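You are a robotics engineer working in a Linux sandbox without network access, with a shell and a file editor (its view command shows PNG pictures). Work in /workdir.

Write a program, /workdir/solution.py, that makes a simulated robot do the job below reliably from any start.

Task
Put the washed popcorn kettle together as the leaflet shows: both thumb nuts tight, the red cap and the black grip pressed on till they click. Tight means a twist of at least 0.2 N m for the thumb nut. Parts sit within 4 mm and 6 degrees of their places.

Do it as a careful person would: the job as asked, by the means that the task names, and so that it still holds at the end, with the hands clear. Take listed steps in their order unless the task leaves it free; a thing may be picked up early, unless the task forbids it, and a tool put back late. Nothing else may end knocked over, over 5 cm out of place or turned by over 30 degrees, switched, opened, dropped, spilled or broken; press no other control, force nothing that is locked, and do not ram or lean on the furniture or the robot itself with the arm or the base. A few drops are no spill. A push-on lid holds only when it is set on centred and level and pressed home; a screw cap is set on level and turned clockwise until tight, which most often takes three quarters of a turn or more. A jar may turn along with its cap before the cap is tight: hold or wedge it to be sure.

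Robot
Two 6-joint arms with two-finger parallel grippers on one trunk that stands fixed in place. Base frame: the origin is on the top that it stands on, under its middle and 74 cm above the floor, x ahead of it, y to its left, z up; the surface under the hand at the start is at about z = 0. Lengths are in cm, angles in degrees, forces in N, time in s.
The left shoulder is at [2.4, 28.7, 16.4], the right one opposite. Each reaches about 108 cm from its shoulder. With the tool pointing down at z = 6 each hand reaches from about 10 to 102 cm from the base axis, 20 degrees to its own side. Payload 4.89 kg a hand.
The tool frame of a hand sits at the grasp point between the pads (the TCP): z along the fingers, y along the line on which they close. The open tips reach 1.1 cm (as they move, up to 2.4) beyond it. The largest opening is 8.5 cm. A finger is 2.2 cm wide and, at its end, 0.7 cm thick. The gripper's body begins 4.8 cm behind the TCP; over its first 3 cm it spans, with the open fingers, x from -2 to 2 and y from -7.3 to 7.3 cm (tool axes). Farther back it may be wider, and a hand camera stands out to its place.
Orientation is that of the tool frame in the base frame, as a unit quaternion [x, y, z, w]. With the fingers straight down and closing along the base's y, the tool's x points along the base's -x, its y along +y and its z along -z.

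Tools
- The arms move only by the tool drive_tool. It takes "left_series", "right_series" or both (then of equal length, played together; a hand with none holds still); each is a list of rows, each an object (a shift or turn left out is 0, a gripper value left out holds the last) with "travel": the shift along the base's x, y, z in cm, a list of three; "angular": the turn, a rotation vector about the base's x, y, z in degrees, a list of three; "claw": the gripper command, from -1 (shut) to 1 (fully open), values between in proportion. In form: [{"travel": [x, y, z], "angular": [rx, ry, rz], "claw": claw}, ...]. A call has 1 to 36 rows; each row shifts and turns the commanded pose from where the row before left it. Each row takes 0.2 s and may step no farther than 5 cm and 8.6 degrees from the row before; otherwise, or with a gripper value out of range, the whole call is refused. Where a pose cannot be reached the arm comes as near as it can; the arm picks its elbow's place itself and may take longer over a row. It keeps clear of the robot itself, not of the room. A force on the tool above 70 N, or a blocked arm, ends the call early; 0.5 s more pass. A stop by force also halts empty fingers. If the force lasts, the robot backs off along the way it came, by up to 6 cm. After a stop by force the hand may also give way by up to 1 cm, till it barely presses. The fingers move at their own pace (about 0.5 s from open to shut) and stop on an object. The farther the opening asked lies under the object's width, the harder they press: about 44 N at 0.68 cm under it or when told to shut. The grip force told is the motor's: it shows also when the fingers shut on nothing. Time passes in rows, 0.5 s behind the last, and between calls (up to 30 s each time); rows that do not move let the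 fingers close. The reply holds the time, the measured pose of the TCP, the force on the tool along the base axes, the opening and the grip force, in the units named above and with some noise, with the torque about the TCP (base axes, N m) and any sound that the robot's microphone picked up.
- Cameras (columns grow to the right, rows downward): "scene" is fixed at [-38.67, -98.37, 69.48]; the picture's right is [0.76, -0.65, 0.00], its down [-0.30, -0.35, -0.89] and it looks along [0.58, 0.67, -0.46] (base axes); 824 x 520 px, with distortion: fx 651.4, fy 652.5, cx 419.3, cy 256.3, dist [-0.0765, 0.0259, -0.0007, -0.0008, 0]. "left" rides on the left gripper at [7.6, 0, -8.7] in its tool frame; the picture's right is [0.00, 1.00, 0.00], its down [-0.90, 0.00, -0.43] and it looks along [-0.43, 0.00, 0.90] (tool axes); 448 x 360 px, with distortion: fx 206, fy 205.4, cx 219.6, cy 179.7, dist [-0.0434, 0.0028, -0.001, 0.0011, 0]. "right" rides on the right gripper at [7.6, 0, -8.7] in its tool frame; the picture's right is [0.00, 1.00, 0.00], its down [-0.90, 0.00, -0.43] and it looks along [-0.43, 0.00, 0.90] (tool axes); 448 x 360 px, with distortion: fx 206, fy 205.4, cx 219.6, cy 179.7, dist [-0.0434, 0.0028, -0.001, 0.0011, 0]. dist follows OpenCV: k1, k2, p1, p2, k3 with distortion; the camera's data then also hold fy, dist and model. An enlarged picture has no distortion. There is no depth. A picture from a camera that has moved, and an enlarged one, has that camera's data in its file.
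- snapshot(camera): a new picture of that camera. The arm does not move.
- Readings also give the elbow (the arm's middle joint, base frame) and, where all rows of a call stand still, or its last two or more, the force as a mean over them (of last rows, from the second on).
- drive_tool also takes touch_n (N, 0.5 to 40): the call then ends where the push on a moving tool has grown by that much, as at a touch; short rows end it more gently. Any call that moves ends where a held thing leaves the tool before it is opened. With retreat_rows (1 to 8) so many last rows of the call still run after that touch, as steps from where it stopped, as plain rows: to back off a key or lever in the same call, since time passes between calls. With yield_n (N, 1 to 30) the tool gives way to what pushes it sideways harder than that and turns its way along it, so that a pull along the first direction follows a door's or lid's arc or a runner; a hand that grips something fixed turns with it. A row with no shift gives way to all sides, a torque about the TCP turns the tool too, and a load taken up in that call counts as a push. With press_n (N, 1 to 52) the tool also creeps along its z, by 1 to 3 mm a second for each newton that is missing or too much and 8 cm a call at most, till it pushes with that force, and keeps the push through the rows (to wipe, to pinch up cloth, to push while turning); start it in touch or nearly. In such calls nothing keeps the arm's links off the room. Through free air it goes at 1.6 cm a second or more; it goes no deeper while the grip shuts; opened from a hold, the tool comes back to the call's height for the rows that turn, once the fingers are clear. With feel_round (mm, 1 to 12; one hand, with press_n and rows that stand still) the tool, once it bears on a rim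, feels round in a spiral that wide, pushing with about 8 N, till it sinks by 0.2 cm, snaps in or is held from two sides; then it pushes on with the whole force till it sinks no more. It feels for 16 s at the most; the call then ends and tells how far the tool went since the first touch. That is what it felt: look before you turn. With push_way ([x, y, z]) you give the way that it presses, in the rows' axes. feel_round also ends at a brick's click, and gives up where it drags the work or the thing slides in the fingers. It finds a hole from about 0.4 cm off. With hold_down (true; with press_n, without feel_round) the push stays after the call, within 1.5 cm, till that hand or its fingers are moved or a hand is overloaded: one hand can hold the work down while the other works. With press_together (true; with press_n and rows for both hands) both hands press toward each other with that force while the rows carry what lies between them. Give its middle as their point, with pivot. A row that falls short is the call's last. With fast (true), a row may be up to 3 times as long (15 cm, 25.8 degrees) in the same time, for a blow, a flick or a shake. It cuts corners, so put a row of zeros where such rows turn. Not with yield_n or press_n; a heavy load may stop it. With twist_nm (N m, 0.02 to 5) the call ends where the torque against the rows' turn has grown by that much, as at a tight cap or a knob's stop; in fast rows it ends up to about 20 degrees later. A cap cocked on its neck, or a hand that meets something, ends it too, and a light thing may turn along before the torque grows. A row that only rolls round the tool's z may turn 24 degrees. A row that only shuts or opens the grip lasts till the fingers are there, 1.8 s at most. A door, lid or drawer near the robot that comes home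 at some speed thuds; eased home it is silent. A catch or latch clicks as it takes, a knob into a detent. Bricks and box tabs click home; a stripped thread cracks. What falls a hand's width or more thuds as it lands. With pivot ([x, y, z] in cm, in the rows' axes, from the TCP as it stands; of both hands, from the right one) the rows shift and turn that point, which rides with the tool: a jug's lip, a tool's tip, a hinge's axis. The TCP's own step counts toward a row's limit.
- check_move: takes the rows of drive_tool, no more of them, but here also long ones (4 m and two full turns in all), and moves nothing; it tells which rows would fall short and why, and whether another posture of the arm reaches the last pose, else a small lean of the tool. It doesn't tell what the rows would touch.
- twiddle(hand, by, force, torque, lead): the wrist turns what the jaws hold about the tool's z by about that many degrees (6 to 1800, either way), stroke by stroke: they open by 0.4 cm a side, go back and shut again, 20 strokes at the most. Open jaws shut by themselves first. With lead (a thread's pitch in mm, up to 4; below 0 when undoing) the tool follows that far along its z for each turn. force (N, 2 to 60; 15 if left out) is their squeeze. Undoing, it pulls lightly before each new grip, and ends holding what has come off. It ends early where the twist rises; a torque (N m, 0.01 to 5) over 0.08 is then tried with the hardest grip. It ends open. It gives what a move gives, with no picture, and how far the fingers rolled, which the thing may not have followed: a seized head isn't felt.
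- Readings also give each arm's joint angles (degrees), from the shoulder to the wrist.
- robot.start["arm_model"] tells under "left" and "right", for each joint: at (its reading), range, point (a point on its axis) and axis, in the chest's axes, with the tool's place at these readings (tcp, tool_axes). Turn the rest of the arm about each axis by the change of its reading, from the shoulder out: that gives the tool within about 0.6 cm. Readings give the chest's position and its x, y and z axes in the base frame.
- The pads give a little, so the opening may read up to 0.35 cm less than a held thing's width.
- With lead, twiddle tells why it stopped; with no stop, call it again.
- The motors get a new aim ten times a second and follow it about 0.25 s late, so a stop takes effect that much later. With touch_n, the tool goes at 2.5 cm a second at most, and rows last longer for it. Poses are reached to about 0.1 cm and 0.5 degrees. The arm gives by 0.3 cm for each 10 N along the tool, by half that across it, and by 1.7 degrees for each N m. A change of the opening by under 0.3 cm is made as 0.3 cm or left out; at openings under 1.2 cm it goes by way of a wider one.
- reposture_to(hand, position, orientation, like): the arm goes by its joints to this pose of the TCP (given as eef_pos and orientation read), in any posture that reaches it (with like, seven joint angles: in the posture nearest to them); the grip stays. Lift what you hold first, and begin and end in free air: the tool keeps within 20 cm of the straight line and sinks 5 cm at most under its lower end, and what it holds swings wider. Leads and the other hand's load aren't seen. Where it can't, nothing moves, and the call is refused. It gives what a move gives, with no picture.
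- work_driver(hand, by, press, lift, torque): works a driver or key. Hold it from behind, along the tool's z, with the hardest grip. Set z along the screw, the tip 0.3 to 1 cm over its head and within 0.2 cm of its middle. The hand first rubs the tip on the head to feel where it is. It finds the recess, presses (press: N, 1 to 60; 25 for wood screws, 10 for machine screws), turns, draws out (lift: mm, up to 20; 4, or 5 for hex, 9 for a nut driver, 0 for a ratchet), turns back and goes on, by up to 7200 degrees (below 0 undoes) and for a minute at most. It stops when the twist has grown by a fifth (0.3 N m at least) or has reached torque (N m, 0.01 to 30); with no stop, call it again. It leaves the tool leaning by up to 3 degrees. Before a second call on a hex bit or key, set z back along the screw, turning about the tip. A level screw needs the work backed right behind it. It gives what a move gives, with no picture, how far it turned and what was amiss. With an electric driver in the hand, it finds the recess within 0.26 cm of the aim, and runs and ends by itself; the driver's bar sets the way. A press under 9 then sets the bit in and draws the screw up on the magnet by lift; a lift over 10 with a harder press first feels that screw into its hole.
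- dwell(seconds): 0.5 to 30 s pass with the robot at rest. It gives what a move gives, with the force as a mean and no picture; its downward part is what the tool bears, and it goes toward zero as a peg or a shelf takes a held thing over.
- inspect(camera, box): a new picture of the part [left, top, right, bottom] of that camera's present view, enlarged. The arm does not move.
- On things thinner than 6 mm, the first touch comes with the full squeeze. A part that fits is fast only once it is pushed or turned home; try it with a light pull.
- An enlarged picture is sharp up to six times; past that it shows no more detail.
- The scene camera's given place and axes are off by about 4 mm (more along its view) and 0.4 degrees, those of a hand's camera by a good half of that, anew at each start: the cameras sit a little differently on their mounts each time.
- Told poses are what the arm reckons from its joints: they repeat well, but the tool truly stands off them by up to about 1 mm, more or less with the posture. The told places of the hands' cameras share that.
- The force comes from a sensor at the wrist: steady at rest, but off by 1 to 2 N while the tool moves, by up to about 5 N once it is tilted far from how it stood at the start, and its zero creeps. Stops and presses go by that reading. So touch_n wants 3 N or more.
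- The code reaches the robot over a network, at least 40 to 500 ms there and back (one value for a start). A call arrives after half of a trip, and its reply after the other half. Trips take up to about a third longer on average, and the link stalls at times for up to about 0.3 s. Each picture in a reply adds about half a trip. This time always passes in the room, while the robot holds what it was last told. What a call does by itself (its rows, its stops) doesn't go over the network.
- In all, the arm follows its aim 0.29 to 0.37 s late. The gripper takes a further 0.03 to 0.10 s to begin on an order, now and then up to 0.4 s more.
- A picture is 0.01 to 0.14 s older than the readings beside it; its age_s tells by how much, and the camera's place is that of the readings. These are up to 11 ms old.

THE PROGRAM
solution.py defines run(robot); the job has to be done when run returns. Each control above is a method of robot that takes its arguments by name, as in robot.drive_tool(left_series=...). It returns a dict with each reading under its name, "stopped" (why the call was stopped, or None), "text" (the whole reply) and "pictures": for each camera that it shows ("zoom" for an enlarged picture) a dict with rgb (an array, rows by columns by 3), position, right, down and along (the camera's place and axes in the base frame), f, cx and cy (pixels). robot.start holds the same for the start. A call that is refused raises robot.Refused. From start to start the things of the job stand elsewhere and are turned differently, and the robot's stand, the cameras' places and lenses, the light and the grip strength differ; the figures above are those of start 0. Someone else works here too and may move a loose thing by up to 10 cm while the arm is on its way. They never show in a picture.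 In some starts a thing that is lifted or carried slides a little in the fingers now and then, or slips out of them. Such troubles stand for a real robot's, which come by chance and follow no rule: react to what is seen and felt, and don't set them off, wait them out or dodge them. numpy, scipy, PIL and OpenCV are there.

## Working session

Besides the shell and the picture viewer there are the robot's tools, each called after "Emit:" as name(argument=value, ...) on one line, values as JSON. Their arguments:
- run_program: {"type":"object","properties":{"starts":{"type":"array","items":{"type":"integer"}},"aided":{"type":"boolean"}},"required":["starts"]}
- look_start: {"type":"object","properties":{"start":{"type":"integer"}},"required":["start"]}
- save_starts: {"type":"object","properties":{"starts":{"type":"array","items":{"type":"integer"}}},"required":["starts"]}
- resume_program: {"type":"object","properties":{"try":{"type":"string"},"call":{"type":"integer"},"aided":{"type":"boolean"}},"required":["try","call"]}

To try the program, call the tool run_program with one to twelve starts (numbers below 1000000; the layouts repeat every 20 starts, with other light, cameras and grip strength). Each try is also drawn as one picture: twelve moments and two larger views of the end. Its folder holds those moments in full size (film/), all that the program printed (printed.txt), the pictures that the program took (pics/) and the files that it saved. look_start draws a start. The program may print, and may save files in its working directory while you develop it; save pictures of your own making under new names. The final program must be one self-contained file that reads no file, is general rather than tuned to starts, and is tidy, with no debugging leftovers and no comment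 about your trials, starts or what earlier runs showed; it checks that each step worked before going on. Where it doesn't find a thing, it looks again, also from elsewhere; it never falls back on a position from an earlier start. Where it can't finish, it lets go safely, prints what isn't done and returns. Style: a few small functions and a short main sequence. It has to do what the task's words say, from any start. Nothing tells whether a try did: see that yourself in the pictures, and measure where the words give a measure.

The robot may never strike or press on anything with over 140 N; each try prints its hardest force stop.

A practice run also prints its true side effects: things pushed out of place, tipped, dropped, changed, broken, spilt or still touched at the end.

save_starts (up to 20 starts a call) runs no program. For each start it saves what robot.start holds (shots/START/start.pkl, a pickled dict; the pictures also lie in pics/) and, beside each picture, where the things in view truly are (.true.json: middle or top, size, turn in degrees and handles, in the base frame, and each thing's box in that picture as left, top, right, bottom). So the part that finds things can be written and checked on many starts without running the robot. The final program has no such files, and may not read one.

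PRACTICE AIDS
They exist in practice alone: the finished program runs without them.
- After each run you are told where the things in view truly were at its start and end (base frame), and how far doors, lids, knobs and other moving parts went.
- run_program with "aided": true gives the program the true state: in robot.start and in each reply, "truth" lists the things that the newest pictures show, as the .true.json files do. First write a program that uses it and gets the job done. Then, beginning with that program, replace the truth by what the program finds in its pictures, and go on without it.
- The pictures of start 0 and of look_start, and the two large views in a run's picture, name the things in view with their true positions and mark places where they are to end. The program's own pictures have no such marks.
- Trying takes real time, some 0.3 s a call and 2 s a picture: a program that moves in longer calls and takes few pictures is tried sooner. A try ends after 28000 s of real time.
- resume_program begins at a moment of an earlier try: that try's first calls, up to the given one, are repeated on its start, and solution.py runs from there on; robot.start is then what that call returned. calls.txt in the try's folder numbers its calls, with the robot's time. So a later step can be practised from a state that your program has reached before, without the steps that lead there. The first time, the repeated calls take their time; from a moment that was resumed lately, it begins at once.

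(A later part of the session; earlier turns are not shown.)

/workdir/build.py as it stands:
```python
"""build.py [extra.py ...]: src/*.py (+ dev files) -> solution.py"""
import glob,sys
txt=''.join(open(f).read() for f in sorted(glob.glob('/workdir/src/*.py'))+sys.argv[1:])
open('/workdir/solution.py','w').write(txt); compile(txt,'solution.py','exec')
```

Emit:
resume_program(try="068_start245", call=609, aided=true)

```text
start 245: the program ran to its end; ended at 1333 s after 39 calls; force stops 0; side effects: none; picture: runs/071_start245/film.png
truly, at the start (base frame, cm): inner pot middle [55.8, 8.1, 4.1], turned -80.0 degrees; stirrer middle [22.0, -41.2, 6.3], turned 166.0 degrees; crossbar middle [40.3, -29.9, 1.7], turned -90.0 degrees; spacer middle [45.7, -46.4, 0.8], turned -165.0 degrees; half lid middle [7.3, 27.2, 1.5], turned -155.0 degrees; spacer middle [20.7, -27.3, 0.8], turned 98.0 degrees; half lid middle [27.3, 20.8, 1.5], turned -79.0 degrees; shaft bush middle [31.9, -56.7, 0.7], turned 76.0 degrees; drive gear middle [40.0, 31.9, 0.8], turned 169.0 degrees; thumb nut middle [20.0, -58.3, 0.8], turned -86.0 degrees; thumb nut middle [28.2, -27.3, 0.8], turned -11.0 degrees; shaft cap middle [42.0, -8.0, 0.9], turned 80.0 degrees; handle grip middle [20.0, 39.1, 1.3], turned -20.0 degrees; kettle leaflet middle [59.7, -24.8, 13.3], turned -90.0 degrees; lungo pod carton middle [80.5, -35.0, 5.0], turned 88.0 degrees; ristretto pod carton middle [80.5, -46.0, 5.0], turned 93.0 degrees
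truly, at the end (base frame, cm): inner pot middle [30.0, -2.1, 6.3], turned -110.0 degrees; crossbar middle [30.0, -2.0, 10.8], turned 90.0 degrees; half lid middle [35.0, -2.0, 11.2], turned 91.0 degrees; spacer middle [30.0, -12.4, 9.8], turned -6.0 degrees; half lid middle [25.0, -2.0, 11.2], turned -90.0 degrees; drive gear middle [30.0, -2.0, 13.3], turned 180.0 degrees; thumb nut middle [29.9, -12.4, 11.8], turned -138.0 degrees; thumb nut middle [30.0, 8.4, 11.8], turned -48.0 degrees; shaft cap middle [30.0, -2.0, 15.0], turned 81.0 degrees; handle grip middle [17.0, -2.0, 10.3], turned 50.0 degrees; kettle shell middle [27.2, -2.0, 6.2], turned -90.0 degrees; wooden rest middle [40.3, -29.9, 0.7], turned -90.0 degrees; kettle leaflet middle [59.7, -24.8, 13.3], turned -90.0 degrees
look [29.98, -2.06, 25.01] [0.3, -0.6, -0.4] 3.61 heard 
     crossbar [30.  -2.  10.8] tilt 0 (10.6, 11.1)
     drive gear [30.1 -2.1 13.3] tilt 0 (12.5, 14.1)
     half lid [25.  -2.  11.2] tilt 0 (9.7, 12.7)
     half lid [35.  -2.  11.2] tilt 0 (9.7, 12.7)
     handle grip [17.  -2.  10.3] tilt 0 (6.8, 13.8)
     inner pot [30.  -2.1  6.3] tilt 0 (2.2, 10.4)
     kettle shell [27.2 -2.   6.2] tilt 0 (0.0, 12.3)
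     shaft cap [30.  -2.1 15. ] tilt 0 (14.1, 15.8)
     spacer [ 30.  -12.4   9.8] tilt 0 (9.0, 10.6)
     thumb nut [ 29.9 -12.4  11.8] tilt 0 (11.1, 12.6)
     thumb nut [30.   8.4 11.8] tilt 0 (11.1, 12.6)
     wooden rest [ 40.3 -29.9   0.7] tilt 0 (0.0, 1.4)
shut [30.02, -2.09, 17.08] [-0.1, -0.5, 0.1] 1.96 heard 
     drive gear [30.1 -2.1 13.3] tilt 0 (12.5, 14.1)
     shaft cap [30.  -2.1 15. ] tilt 0 (14.1, 15.8)
pull [29.97, -2.05, 17.76] [0.0, -0.5, -3.5] 1.96 heard 
     drive gear [30.  -2.  13.7] tilt 0 (12.9, 14.5)
     shaft cap [30.  -2.  15.7] tilt 0 (14.8, 16.5)
pressed again [30.03, -2.03, 23.58] [0.5, -0.1, -1.0] 0.0 heard 
     drive gear [30.  -2.  13.3] tilt 0 (12.5, 14.1)
     shaft cap [30. -2. 15.] tilt 0 (14.1, 15.8)
```

```bash
cd /workdir && python3 build.py && md5sum solution.py /tmp/solution_068.py
```

```text
859895c6c2f94573a95b76c77152ed09  solution.py
859895c6c2f94573a95b76c77152ed09  /tmp/solution_068.py
```

Emit:
run_program(starts=[251,252,253,254,255,256,257,258])

```text
start 251: the program ran to its end; ended at 1233 s after 653 calls; force stops 0; side effects: none; picture: runs/072_start251/film.png
truly, at the start (base frame, cm): inner pot middle [59.0, 28.5, 4.1], turned -178.0 degrees; stirrer middle [22.0, -18.9, 6.3], turned 0.0 degrees; crossbar middle [42.8, -24.7, 1.7], turned -84.0 degrees; spacer middle [46.1, -45.6, 0.8], turned -107.0 degrees; half lid middle [8.5, 13.5, 1.5], turned -2.0 degrees; spacer middle [24.7, -30.9, 0.8], turned 104.0 degrees; half lid middle [36.6, 31.8, 1.5], turned -76.0 degrees; shaft bush middle [40.6, -43.0, 0.7], turned -11.0 degrees; drive gear middle [34.4, 45.7, 0.8], turned -83.0 degrees; thumb nut middle [22.9, -39.4, 0.8], turned -114.0 degrees; thumb nut middle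 [33.1, -17.0, 0.8], turned -7.0 degrees; shaft cap middle [29.8, -34.9, 0.9], turned -76.0 degrees; handle grip middle [19.1, 36.6, 1.3], turned 96.0 degrees; kettle leaflet middle [61.7, -19.8, 13.3], turned -82.0 degrees; wooden rest middle [42.8, -24.7, 0.7], turned -84.0 degrees; kettle shell middle [32.2, 3.0, 6.2], turned -90.0 degrees
truly, at the end (base frame, cm): inner pot middle [35.0, 2.9, 6.3], turned 168.0 degrees; stirrer middle [35.0, 3.0, 8.8], turned 0.0 degrees; crossbar middle [35.0, 3.0, 10.8], turned 90.0 degrees; spacer middle [35.0, -7.4, 9.8], turned 0.0 degrees; half lid middle [39.9, 3.0, 11.2], turned 90.0 degrees; spacer middle [35.0, 13.4, 9.8], turned 30.0 degrees; half lid middle [30.0, 2.9, 11.2], turned -90.0 degrees; shaft bush middle [35.0, 3.0, 11.8], turned 82.0 degrees; drive gear middle [35.0, 2.9, 13.3], turned 0.0 degrees; thumb nut middle [34.9, -7.4, 11.8], turned 104.0 degrees; thumb nut middle [35.0, 13.4, 11.8], turned 16.0 degrees; shaft cap middle [35.0, 3.0, 15.0], turned -114.0 degrees; handle grip middle [22.0, 3.0, 10.3], turned 60.0 degrees
red cap: the fingers did not get it
red cap: it is not where it was seen
The kettle is put together.

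start 252: the program ran to its end; ended at 1297 s after 642 calls; force stops 0; side effects: none; picture: runs/072_start252/film.png
truly, at the start (base frame, cm): inner pot middle [56.6, 25.3, 4.1], turned -22.0 degrees; stirrer middle [19.4, -20.2, 6.3], turned 137.0 degrees; crossbar middle [44.8, -22.7, 1.7], turned -85.0 degrees; spacer middle [46.9, 2.1, 0.8], turned -106.0 degrees; half lid middle [11.8, 27.8, 1.5], turned -137.0 degrees; spacer middle [36.4, -19.6, 0.8], turned -103.0 degrees; half lid middle [36.7, 26.5, 1.5], turned -76.0 degrees; shaft bush middle [37.2, -28.9, 0.7], turned -167.0 degrees; thumb nut middle [30.4, -40.7, 0.8], turned 173.0 degrees; thumb nut middle [30.9, -35.4, 0.8], turned 139.0 degrees; shaft cap middle [23.5, -41.9, 0.9], turned -173.0 degrees; handle grip middle [37.7, 44.8, 1.3], turned 61.0 degrees; kettle leaflet middle [63.2, -24.4, 13.3], turned -92.0 degrees; wooden rest middle [44.8, -22.7, 0.7], turned -85.0 degrees; kettle shell middle [32.2, 3.0, 6.2], turned -90.0 degrees; decaf pod carton middle [85.5, -19.0, 5.0], turned 95.0 degrees
truly, at the end (base frame, cm): inner pot middle [35.0, 3.0, 6.3], turned 8.0 degrees; stirrer middle [34.9, 3.0, 8.8], turned 179.0 degrees; crossbar middle [35.0, 3.0, 10.8], turned -90.0 degrees; spacer middle [34.9, -7.4, 9.8], turned -130.0 degrees; half lid middle [39.9, 2.9, 11.2], turned 90.0 degrees; spacer middle [35.0, 13.4, 9.8], turned -41.0 degrees; half lid middle [30.0, 2.9, 11.2], turned -91.0 degrees; shaft bush middle [34.9, 3.0, 11.8], turned -172.0 degrees; drive gear middle [34.9, 3.0, 13.3], turned 179.0 degrees; thumb nut middle [35.0, 13.4, 11.8], turned 88.0 degrees; thumb nut middle [34.9, -7.4, 11.8], turned 9.0 degrees; shaft cap middle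 [34.9, 3.0, 15.0], turned 98.0 degrees; handle grip middle [22.0, 3.0, 10.3], turned 90.0 degrees
shaft bush: the fingers did not get it
shaft bush: it is not where it was seen
The kettle is put together.

start 253: the program ran to its end; ended at 1203 s after 603 calls; force stops 0; side effects: none; picture: runs/072_start253/film.png
truly, at the start (base frame, cm): inner pot middle [62.8, 13.2, 4.1], turned 111.0 degrees; stirrer middle [29.2, -31.1, 6.3], turned -75.0 degrees; crossbar middle [45.5, -34.0, 1.7], turned -90.0 degrees; spacer middle [37.9, -57.7, 0.8], turned -49.0 degrees; half lid middle [10.0, 17.2, 1.5], turned 79.0 degrees; spacer middle [27.5, -43.7, 0.8], turned -39.0 degrees; half lid middle [34.8, 16.9, 1.5], turned -57.0 degrees; shaft bush middle [14.0, -48.5, 0.7], turned 65.0 degrees; drive gear middle [41.7, 32.0, 0.8], turned 136.0 degrees; thumb nut middle [12.3, -16.1, 0.8], turned -18.0 degrees; thumb nut middle [45.2, -54.5, 0.8], turned 155.0 degrees; shaft cap middle [21.4, -49.5, 0.9], turned -13.0 degrees; handle grip middle [20.3, 23.3, 1.3], turned -6.0 degrees; kettle shell middle [32.2, -7.0, 6.2], turned -90.0 degrees; pod stand leaflet middle [88.6, 22.0, 13.3], turned 90.0 degrees
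truly, at the end (base frame, cm): inner pot middle [35.1, -7.0, 6.3], turned 82.0 degrees; stirrer middle [35.0, -7.0, 8.8], turned 179.0 degrees; crossbar middle [34.9, -7.0, 10.8], turned 90.0 degrees; half lid middle [30.1, -7.0, 11.2], turned -90.0 degrees; spacer middle [34.9, -17.4, 9.8], turned -128.0 degrees; half lid middle [40.1, -7.0, 11.2], turned 89.0 degrees; drive gear middle [35.0, -7.0, 13.3], turned 89.0 degrees; thumb nut middle [34.9, -17.4, 11.8], turned -86.0 degrees; shaft cap middle [35.0, -7.0, 15.0], turned -88.0 degrees; handle grip middle [22.0, -7.0, 10.3], turned 26.0 degrees
The kettle is put together.

start 254: the program ran to its end; ended at 1163 s after 591 calls; force stops 0; side effects: none; picture: runs/072_start254/film.png
truly, at the start (base frame, cm): inner pot middle [49.9, 8.7, 4.1], turned -83.0 degrees; stirrer middle [26.2, -31.2, 6.3], turned 87.0 degrees; crossbar middle [43.4, -32.9, 1.7], turned -89.0 degrees; half lid middle [10.3, 26.6, 1.5], turned -102.0 degrees; spacer middle [26.5, -53.3, 0.8], turned 118.0 degrees; half lid middle [23.5, 20.4, 1.5], turned -80.0 degrees; shaft bush middle [25.5, -44.9, 0.7], turned 0.0 degrees; drive gear middle [31.6, 36.1, 0.8], turned 98.0 degrees; thumb nut middle [32.6, -47.4, 0.8], turned 146.0 degrees; thumb nut middle [9.0, -14.5, 0.8], turned -143.0 degrees; shaft cap middle [31.2, -42.8, 0.9], turned 79.0 degrees; handle grip middle [48.2, 29.1, 1.3], turned 7.0 degrees; pod stand leaflet middle [83.6, 22.0, 13.3], turned 90.0 degrees
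truly, at the end (base frame, cm): inner pot middle [30.0, -7.0, 6.3], turned -113.0 degrees; stirrer middle [29.9, -7.0, 8.8], turned -1.0 degrees; crossbar middle [30.0, -7.0, 10.8], turned 89.0 degrees; spacer middle [29.9, -17.4, 9.8], turned -159.0 degrees; half lid middle [25.0, -7.0, 11.2], turned -90.0 degrees; half lid middle [34.9, -7.1, 11.2], turned 89.0 degrees; drive gear middle [29.9, -7.0, 13.3], turned 179.0 degrees; thumb nut middle [30.0, 3.4, 11.8], turned 64.0 degrees; thumb nut middle [29.9, -17.4, 11.8], turned 147.0 degrees; shaft cap middle [29.9, -7.0, 15.0], turned -11.0 degrees; handle grip middle [16.9, -7.0, 10.3], turned 75.0 degrees
The kettle is put together.

start 255: the program ran to its end; ended at 1265 s after 656 calls; force stops 0; side effects: none; picture: runs/072_start255/film.png
truly, at the start (base frame, cm): inner pot middle [51.5, 27.2, 4.1], turned -155.0 degrees; stirrer middle [30.6, -25.8, 6.3], turned -85.0 degrees; crossbar middle [47.0, -24.3, 1.7], turned -85.0 degrees; spacer middle [36.7, -47.6, 0.8], turned 105.0 degrees; half lid middle [24.0, 32.4, 1.5], turned 100.0 degrees; spacer middle [8.1, -6.5, 0.8], turned 89.0 degrees; half lid middle [10.2, 22.5, 1.5], turned -109.0 degrees; shaft bush middle [40.5, -36.8, 0.7], turned -31.0 degrees; drive gear middle [44.7, 43.6, 0.8], turned 93.0 degrees; thumb nut middle [15.2, -33.5, 0.8], turned -155.0 degrees; thumb nut middle [33.9, -38.3, 0.8], turned 34.0 degrees; shaft cap middle [5.8, -19.1, 0.9], turned 171.0 degrees; handle grip middle [27.6, 54.3, 1.3], turned -104.0 degrees; kettle shell middle [32.2, 3.0, 6.2], turned -90.0 degrees; kettle leaflet middle [63.8, -26.7, 13.3], turned -90.0 degrees; wooden rest middle [47.0, -24.3, 0.7],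 turned -85.0 degrees
truly, at the end (base frame, cm): inner pot middle [34.9, 2.9, 6.3], turned -110.0 degrees; stirrer middle [34.9, 3.0, 8.8], turned -90.0 degrees; crossbar middle [34.9, 3.0, 10.8], turned -90.0 degrees; half lid middle [29.9, 3.0, 11.2], turned -90.0 degrees; spacer middle [34.9, -7.4, 9.8], turned 49.0 degrees; half lid middle [39.8, 2.9, 11.2], turned 90.0 degrees; shaft bush middle [34.9, 2.9, 11.8], turned 42.0 degrees; drive gear middle [34.9, 2.9, 13.3], turned 90.0 degrees; thumb nut middle [34.9, -7.4, 11.8], turned 48.0 degrees; thumb nut middle [35.0, 13.4, 11.8], turned 73.0 degrees; shaft cap middle [34.9, 3.0, 15.0], turned -160.0 degrees; handle grip middle [21.9, 3.0, 10.3], turned 38.0 degrees
thumb nut: the fingers did not get it
thumb nut: it is not where it was seen
The kettle is put together.

start 256: the program ran to its end; ended at 1267 s after 706 calls; force stops 0; side effects: none; picture: runs/072_start256/film.png
truly, at the start (base frame, cm): inner pot middle [50.9, 29.6, 4.1], turned -98.0 degrees; stirrer middle [31.1, -22.8, 6.3], turned 64.0 degrees; crossbar middle [45.5, -24.0, 1.7], turned -90.0 degrees; spacer middle [6.9, -22.7, 0.8], turned -30.0 degrees; half lid middle [9.4, 15.3, 1.5], turned 35.0 degrees; spacer middle [42.6, -39.6, 0.8], turned 40.0 degrees; half lid middle [32.3, 26.3, 1.5], turned -84.0 degrees; shaft bush middle [36.4, -41.4, 0.7], turned 170.0 degrees; drive gear middle [22.7, 44.7, 0.8], turned -16.0 degrees; thumb nut middle [50.6, -42.3, 0.8], turned 136.0 degrees; thumb nut middle [49.7, -49.5, 0.8], turned 130.0 degrees; shaft cap middle [10.4, -14.5, 0.9], turned 4.0 degrees; handle grip middle [32.3, 40.7, 1.3], turned 165.0 degrees; kettle leaflet middle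 [64.2, -25.0, 13.3], turned -88.0 degrees; wooden rest middle [45.5, -24.0, 0.7], turned -90.0 degrees; decaf pod carton middle [85.5, -19.0, 5.0], turned 95.0 degrees
truly, at the end (base frame, cm): inner pot middle [35.0, 3.0, 6.3], turned -98.0 degrees; stirrer middle [34.9, 3.0, 8.8], turned 90.0 degrees; crossbar middle [34.9, 3.0, 10.8], turned -90.0 degrees; half lid middle [40.0, 3.0, 11.2], turned 90.0 degrees; half lid middle [30.0, 3.0, 11.2], turned -90.0 degrees; drive gear middle [34.9, 3.0, 13.3], turned 0.0 degrees; thumb nut middle [34.9, 13.4, 11.8], turned 37.0 degrees; thumb nut middle [35.0, -7.4, 11.8], turned 138.0 degrees; shaft cap middle [34.9, 3.0, 15.0], turned 50.0 degrees; handle grip middle [21.9, 2.9, 10.3], turned 113.0 degrees
thumb nut: the right arm did not get there: stopped in row 6 (right hand): the held thing left the tool; the commanded pose is now the measured one
thumb nut: the right arm did not get there: stopped in row 31 (right hand): the held thing left the tool; the commanded pose is now the measured one
black grip: it is not where it was seen
The kettle is put together.

start 257: the program ran to its end; ended at 1232 s after 643 calls; force stops 0; side effects: none; picture: runs/072_start257/film.png
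truly, at the start (base frame, cm): inner pot middle [47.6, 31.3, 4.1], turned -13.0 degrees; stirrer middle [26.1, -20.1, 6.3], turned -33.0 degrees; crossbar middle [45.5, -24.0, 1.7], turned -90.0 degrees; spacer middle [38.8, -25.7, 0.8], turned -179.0 degrees; half lid middle [8.3, 17.5, 1.5], turned 159.0 degrees; spacer middle [37.4, -40.3, 0.8], turned -51.0 degrees; half lid middle [30.4, 28.1, 1.5], turned -69.0 degrees; shaft bush middle [8.1, -0.1, 0.7], turned 141.0 degrees; drive gear middle [18.7, 41.7, 0.8], turned 81.0 degrees; thumb nut middle [27.4, -38.2, 0.8], turned -137.0 degrees; thumb nut middle [4.0, -31.1, 0.8], turned -85.0 degrees; shaft cap middle [32.9, -39.4, 0.9], turned -31.0 degrees; handle grip middle [37.2, 52.1, 1.3], turned -86.0 degrees; pod stand leaflet middle [88.6, 32.0, 13.3], turned 90.0 degrees; kettle leaflet middle [63.9, -24.0, 13.3], turned -90.0 degrees; wooden rest middle [45.5, -24.0, 0.7], turned -90.0 degrees
truly, at the end (base frame, cm): inner pot middle [34.9, 3.0, 6.3], turned -12.0 degrees; stirrer middle [34.9, 3.0, 8.8], turned 0.0 degrees; crossbar middle [35.0, 3.0, 10.8], turned -91.0 degrees; half lid middle [39.9, 2.9, 11.2], turned 89.0 degrees; half lid middle [30.1, 3.0, 11.2], turned -91.0 degrees; shaft bush middle [34.9, 3.0, 11.8], turned 171.0 degrees; drive gear middle [34.9, 3.0, 13.3], turned 180.0 degrees; thumb nut middle [35.0, 13.4, 11.8], turned 121.0 degrees; thumb nut middle [34.9, -7.4, 11.8], turned 90.0 degrees; shaft cap middle [34.9, 3.0, 15.0], turned -106.0 degrees; handle grip middle [22.0, 3.0, 10.3], turned 75.0 degrees
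stirrer: the right arm did not get there: stopped in row 9 (right hand): the held thing left the tool; the commanded pose is now the measured one
half lid: the left arm did not get there: stopped in row 5 (left hand): the held thing left the tool; the commanded pose is now the measured one
The kettle is put together.

start 258: the program ran to its end; ended at 1224 s after 649 calls; force stops 0; side effects: none; picture: runs/072_start258/film.png
truly, at the start (base frame, cm): inner pot middle [48.9, 24.6, 4.1], turned -2.0 degrees; stirrer middle [24.1, -23.3, 6.3], turned 81.0 degrees; crossbar middle [46.9, -25.1, 1.7], turned -83.0 degrees; spacer middle [37.5, -21.6, 0.8], turned -114.0 degrees; half lid middle [14.9, 23.4, 1.5], turned -175.0 degrees; spacer middle [38.8, -15.8, 0.8], turned 163.0 degrees; half lid middle [30.3, 26.3, 1.5], turned -105.0 degrees; shaft bush middle [37.2, -41.1, 0.7], turned -92.0 degrees; thumb nut middle [38.4, -45.7, 0.8], turned -12.0 degrees; thumb nut middle [25.9, -36.9, 0.8], turned 147.0 degrees; handle grip middle [47.0, 50.3, 1.3], turned -72.0 degrees; kettle leaflet middle [63.0, -25.4, 13.3], turned -89.0 degrees; wooden rest middle [46.9, -25.1, 0.7], turned -83.0 degrees; kettle shell middle [32.2, 3.0, 6.2], turned -90.0 degrees; pod stand leaflet middle [88.6, 32.0, 13.3], turned 90.0 degrees; decaf pod carton middle [85.5, -19.0, 5.0], turned 95.0 degrees
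truly, at the end (base frame, cm): inner pot middle [35.0, 3.0, 6.3], turned 28.0 degrees; stirrer middle [35.0, 3.0, 8.8], turned 90.0 degrees; crossbar middle [35.0, 3.0, 10.8], turned 90.0 degrees; half lid middle [39.9, 2.9, 11.2], turned 90.0 degrees; half lid middle [30.0, 3.0, 11.2], turned -90.0 degrees; drive gear middle [35.0, 3.0, 13.3], turned 0.0 degrees; thumb nut middle [35.0, 13.4, 11.8], turned -109.0 degrees; thumb nut middle [34.9, -7.4, 11.8], turned 46.0 degrees; shaft cap middle [35.0, 3.0, 15.0], turned 163.0 degrees; handle grip middle [21.9, 3.1, 10.3], turned -53.0 degrees
black grip: the left arm did not get there: stopped in row 21 (left hand): the held thing left the tool; the commanded pose is now the measured one
The kettle is put together.
```

View /workdir/runs/072_start253/film.png

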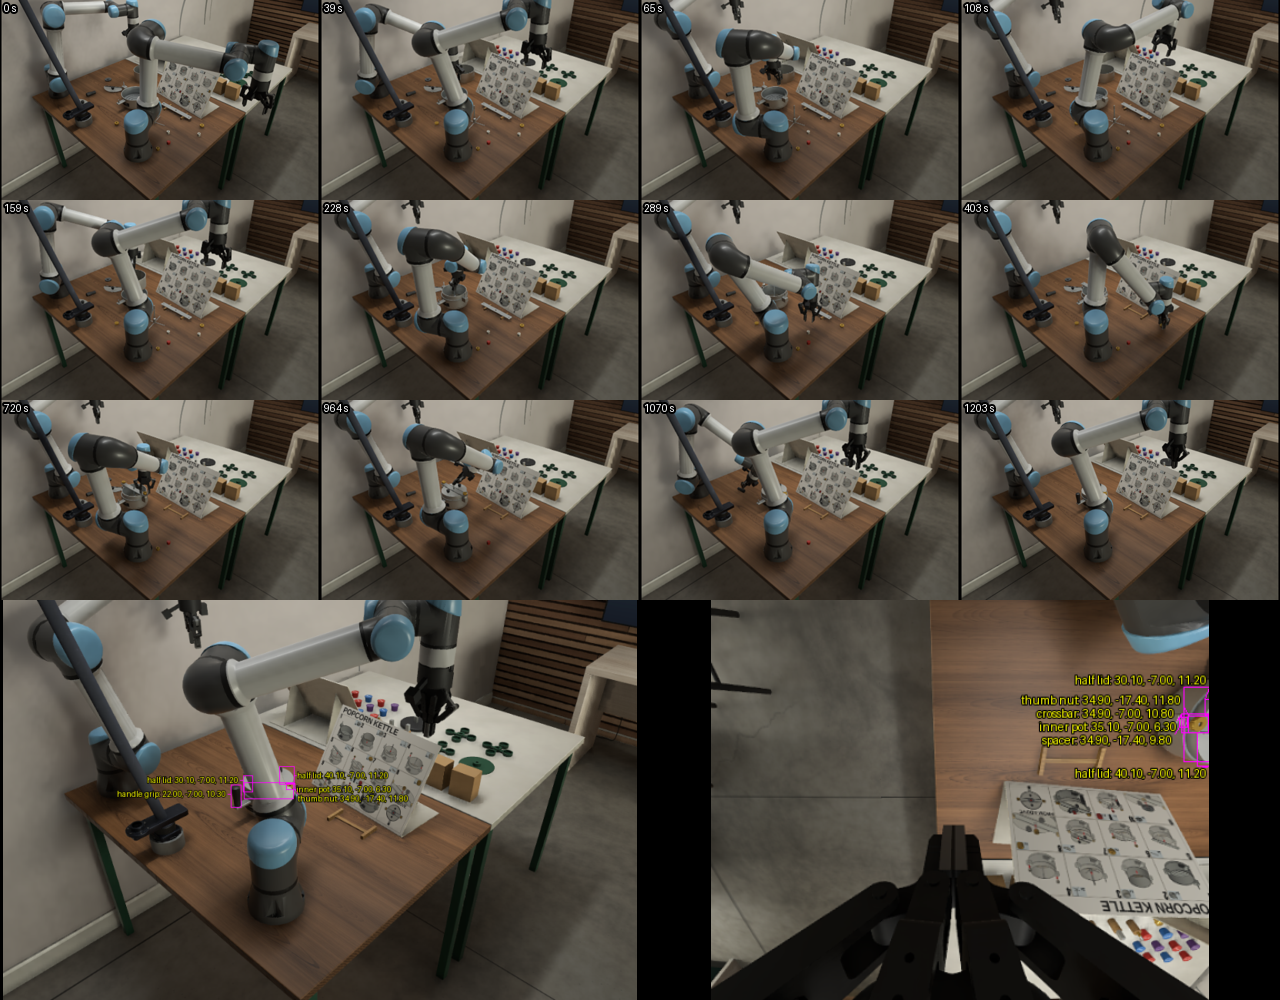

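```bash
cd /workdir && md5sum solution.py runs/072_start258/solution.py runs/068_start239/solution.py && grep -nE "truth|open\(|pickle" solution.py; for p in "left the tool" "did not get it" "not where" "its seat"; do echo "$p: $(cat runs/068_*/printed.txt runs/072_*/printed.txt | grep -c "$p") times in $(grep -l "$p" runs/068_*/printed.txt runs/072_*/printed.txt | wc -l) tries"; done
```

```text
859895c6c2f94573a95b76c77152ed09  solution.py
859895c6c2f94573a95b76c77152ed09  runs/072_start258/solution.py
859895c6c2f94573a95b76c77152ed09  runs/068_start239/solution.py
left the tool: 8 times in 6 tries
did not get it: 8 times in 8 tries
not where: 9 times in 9 tries
its seat: 2 times in 2 tries
```

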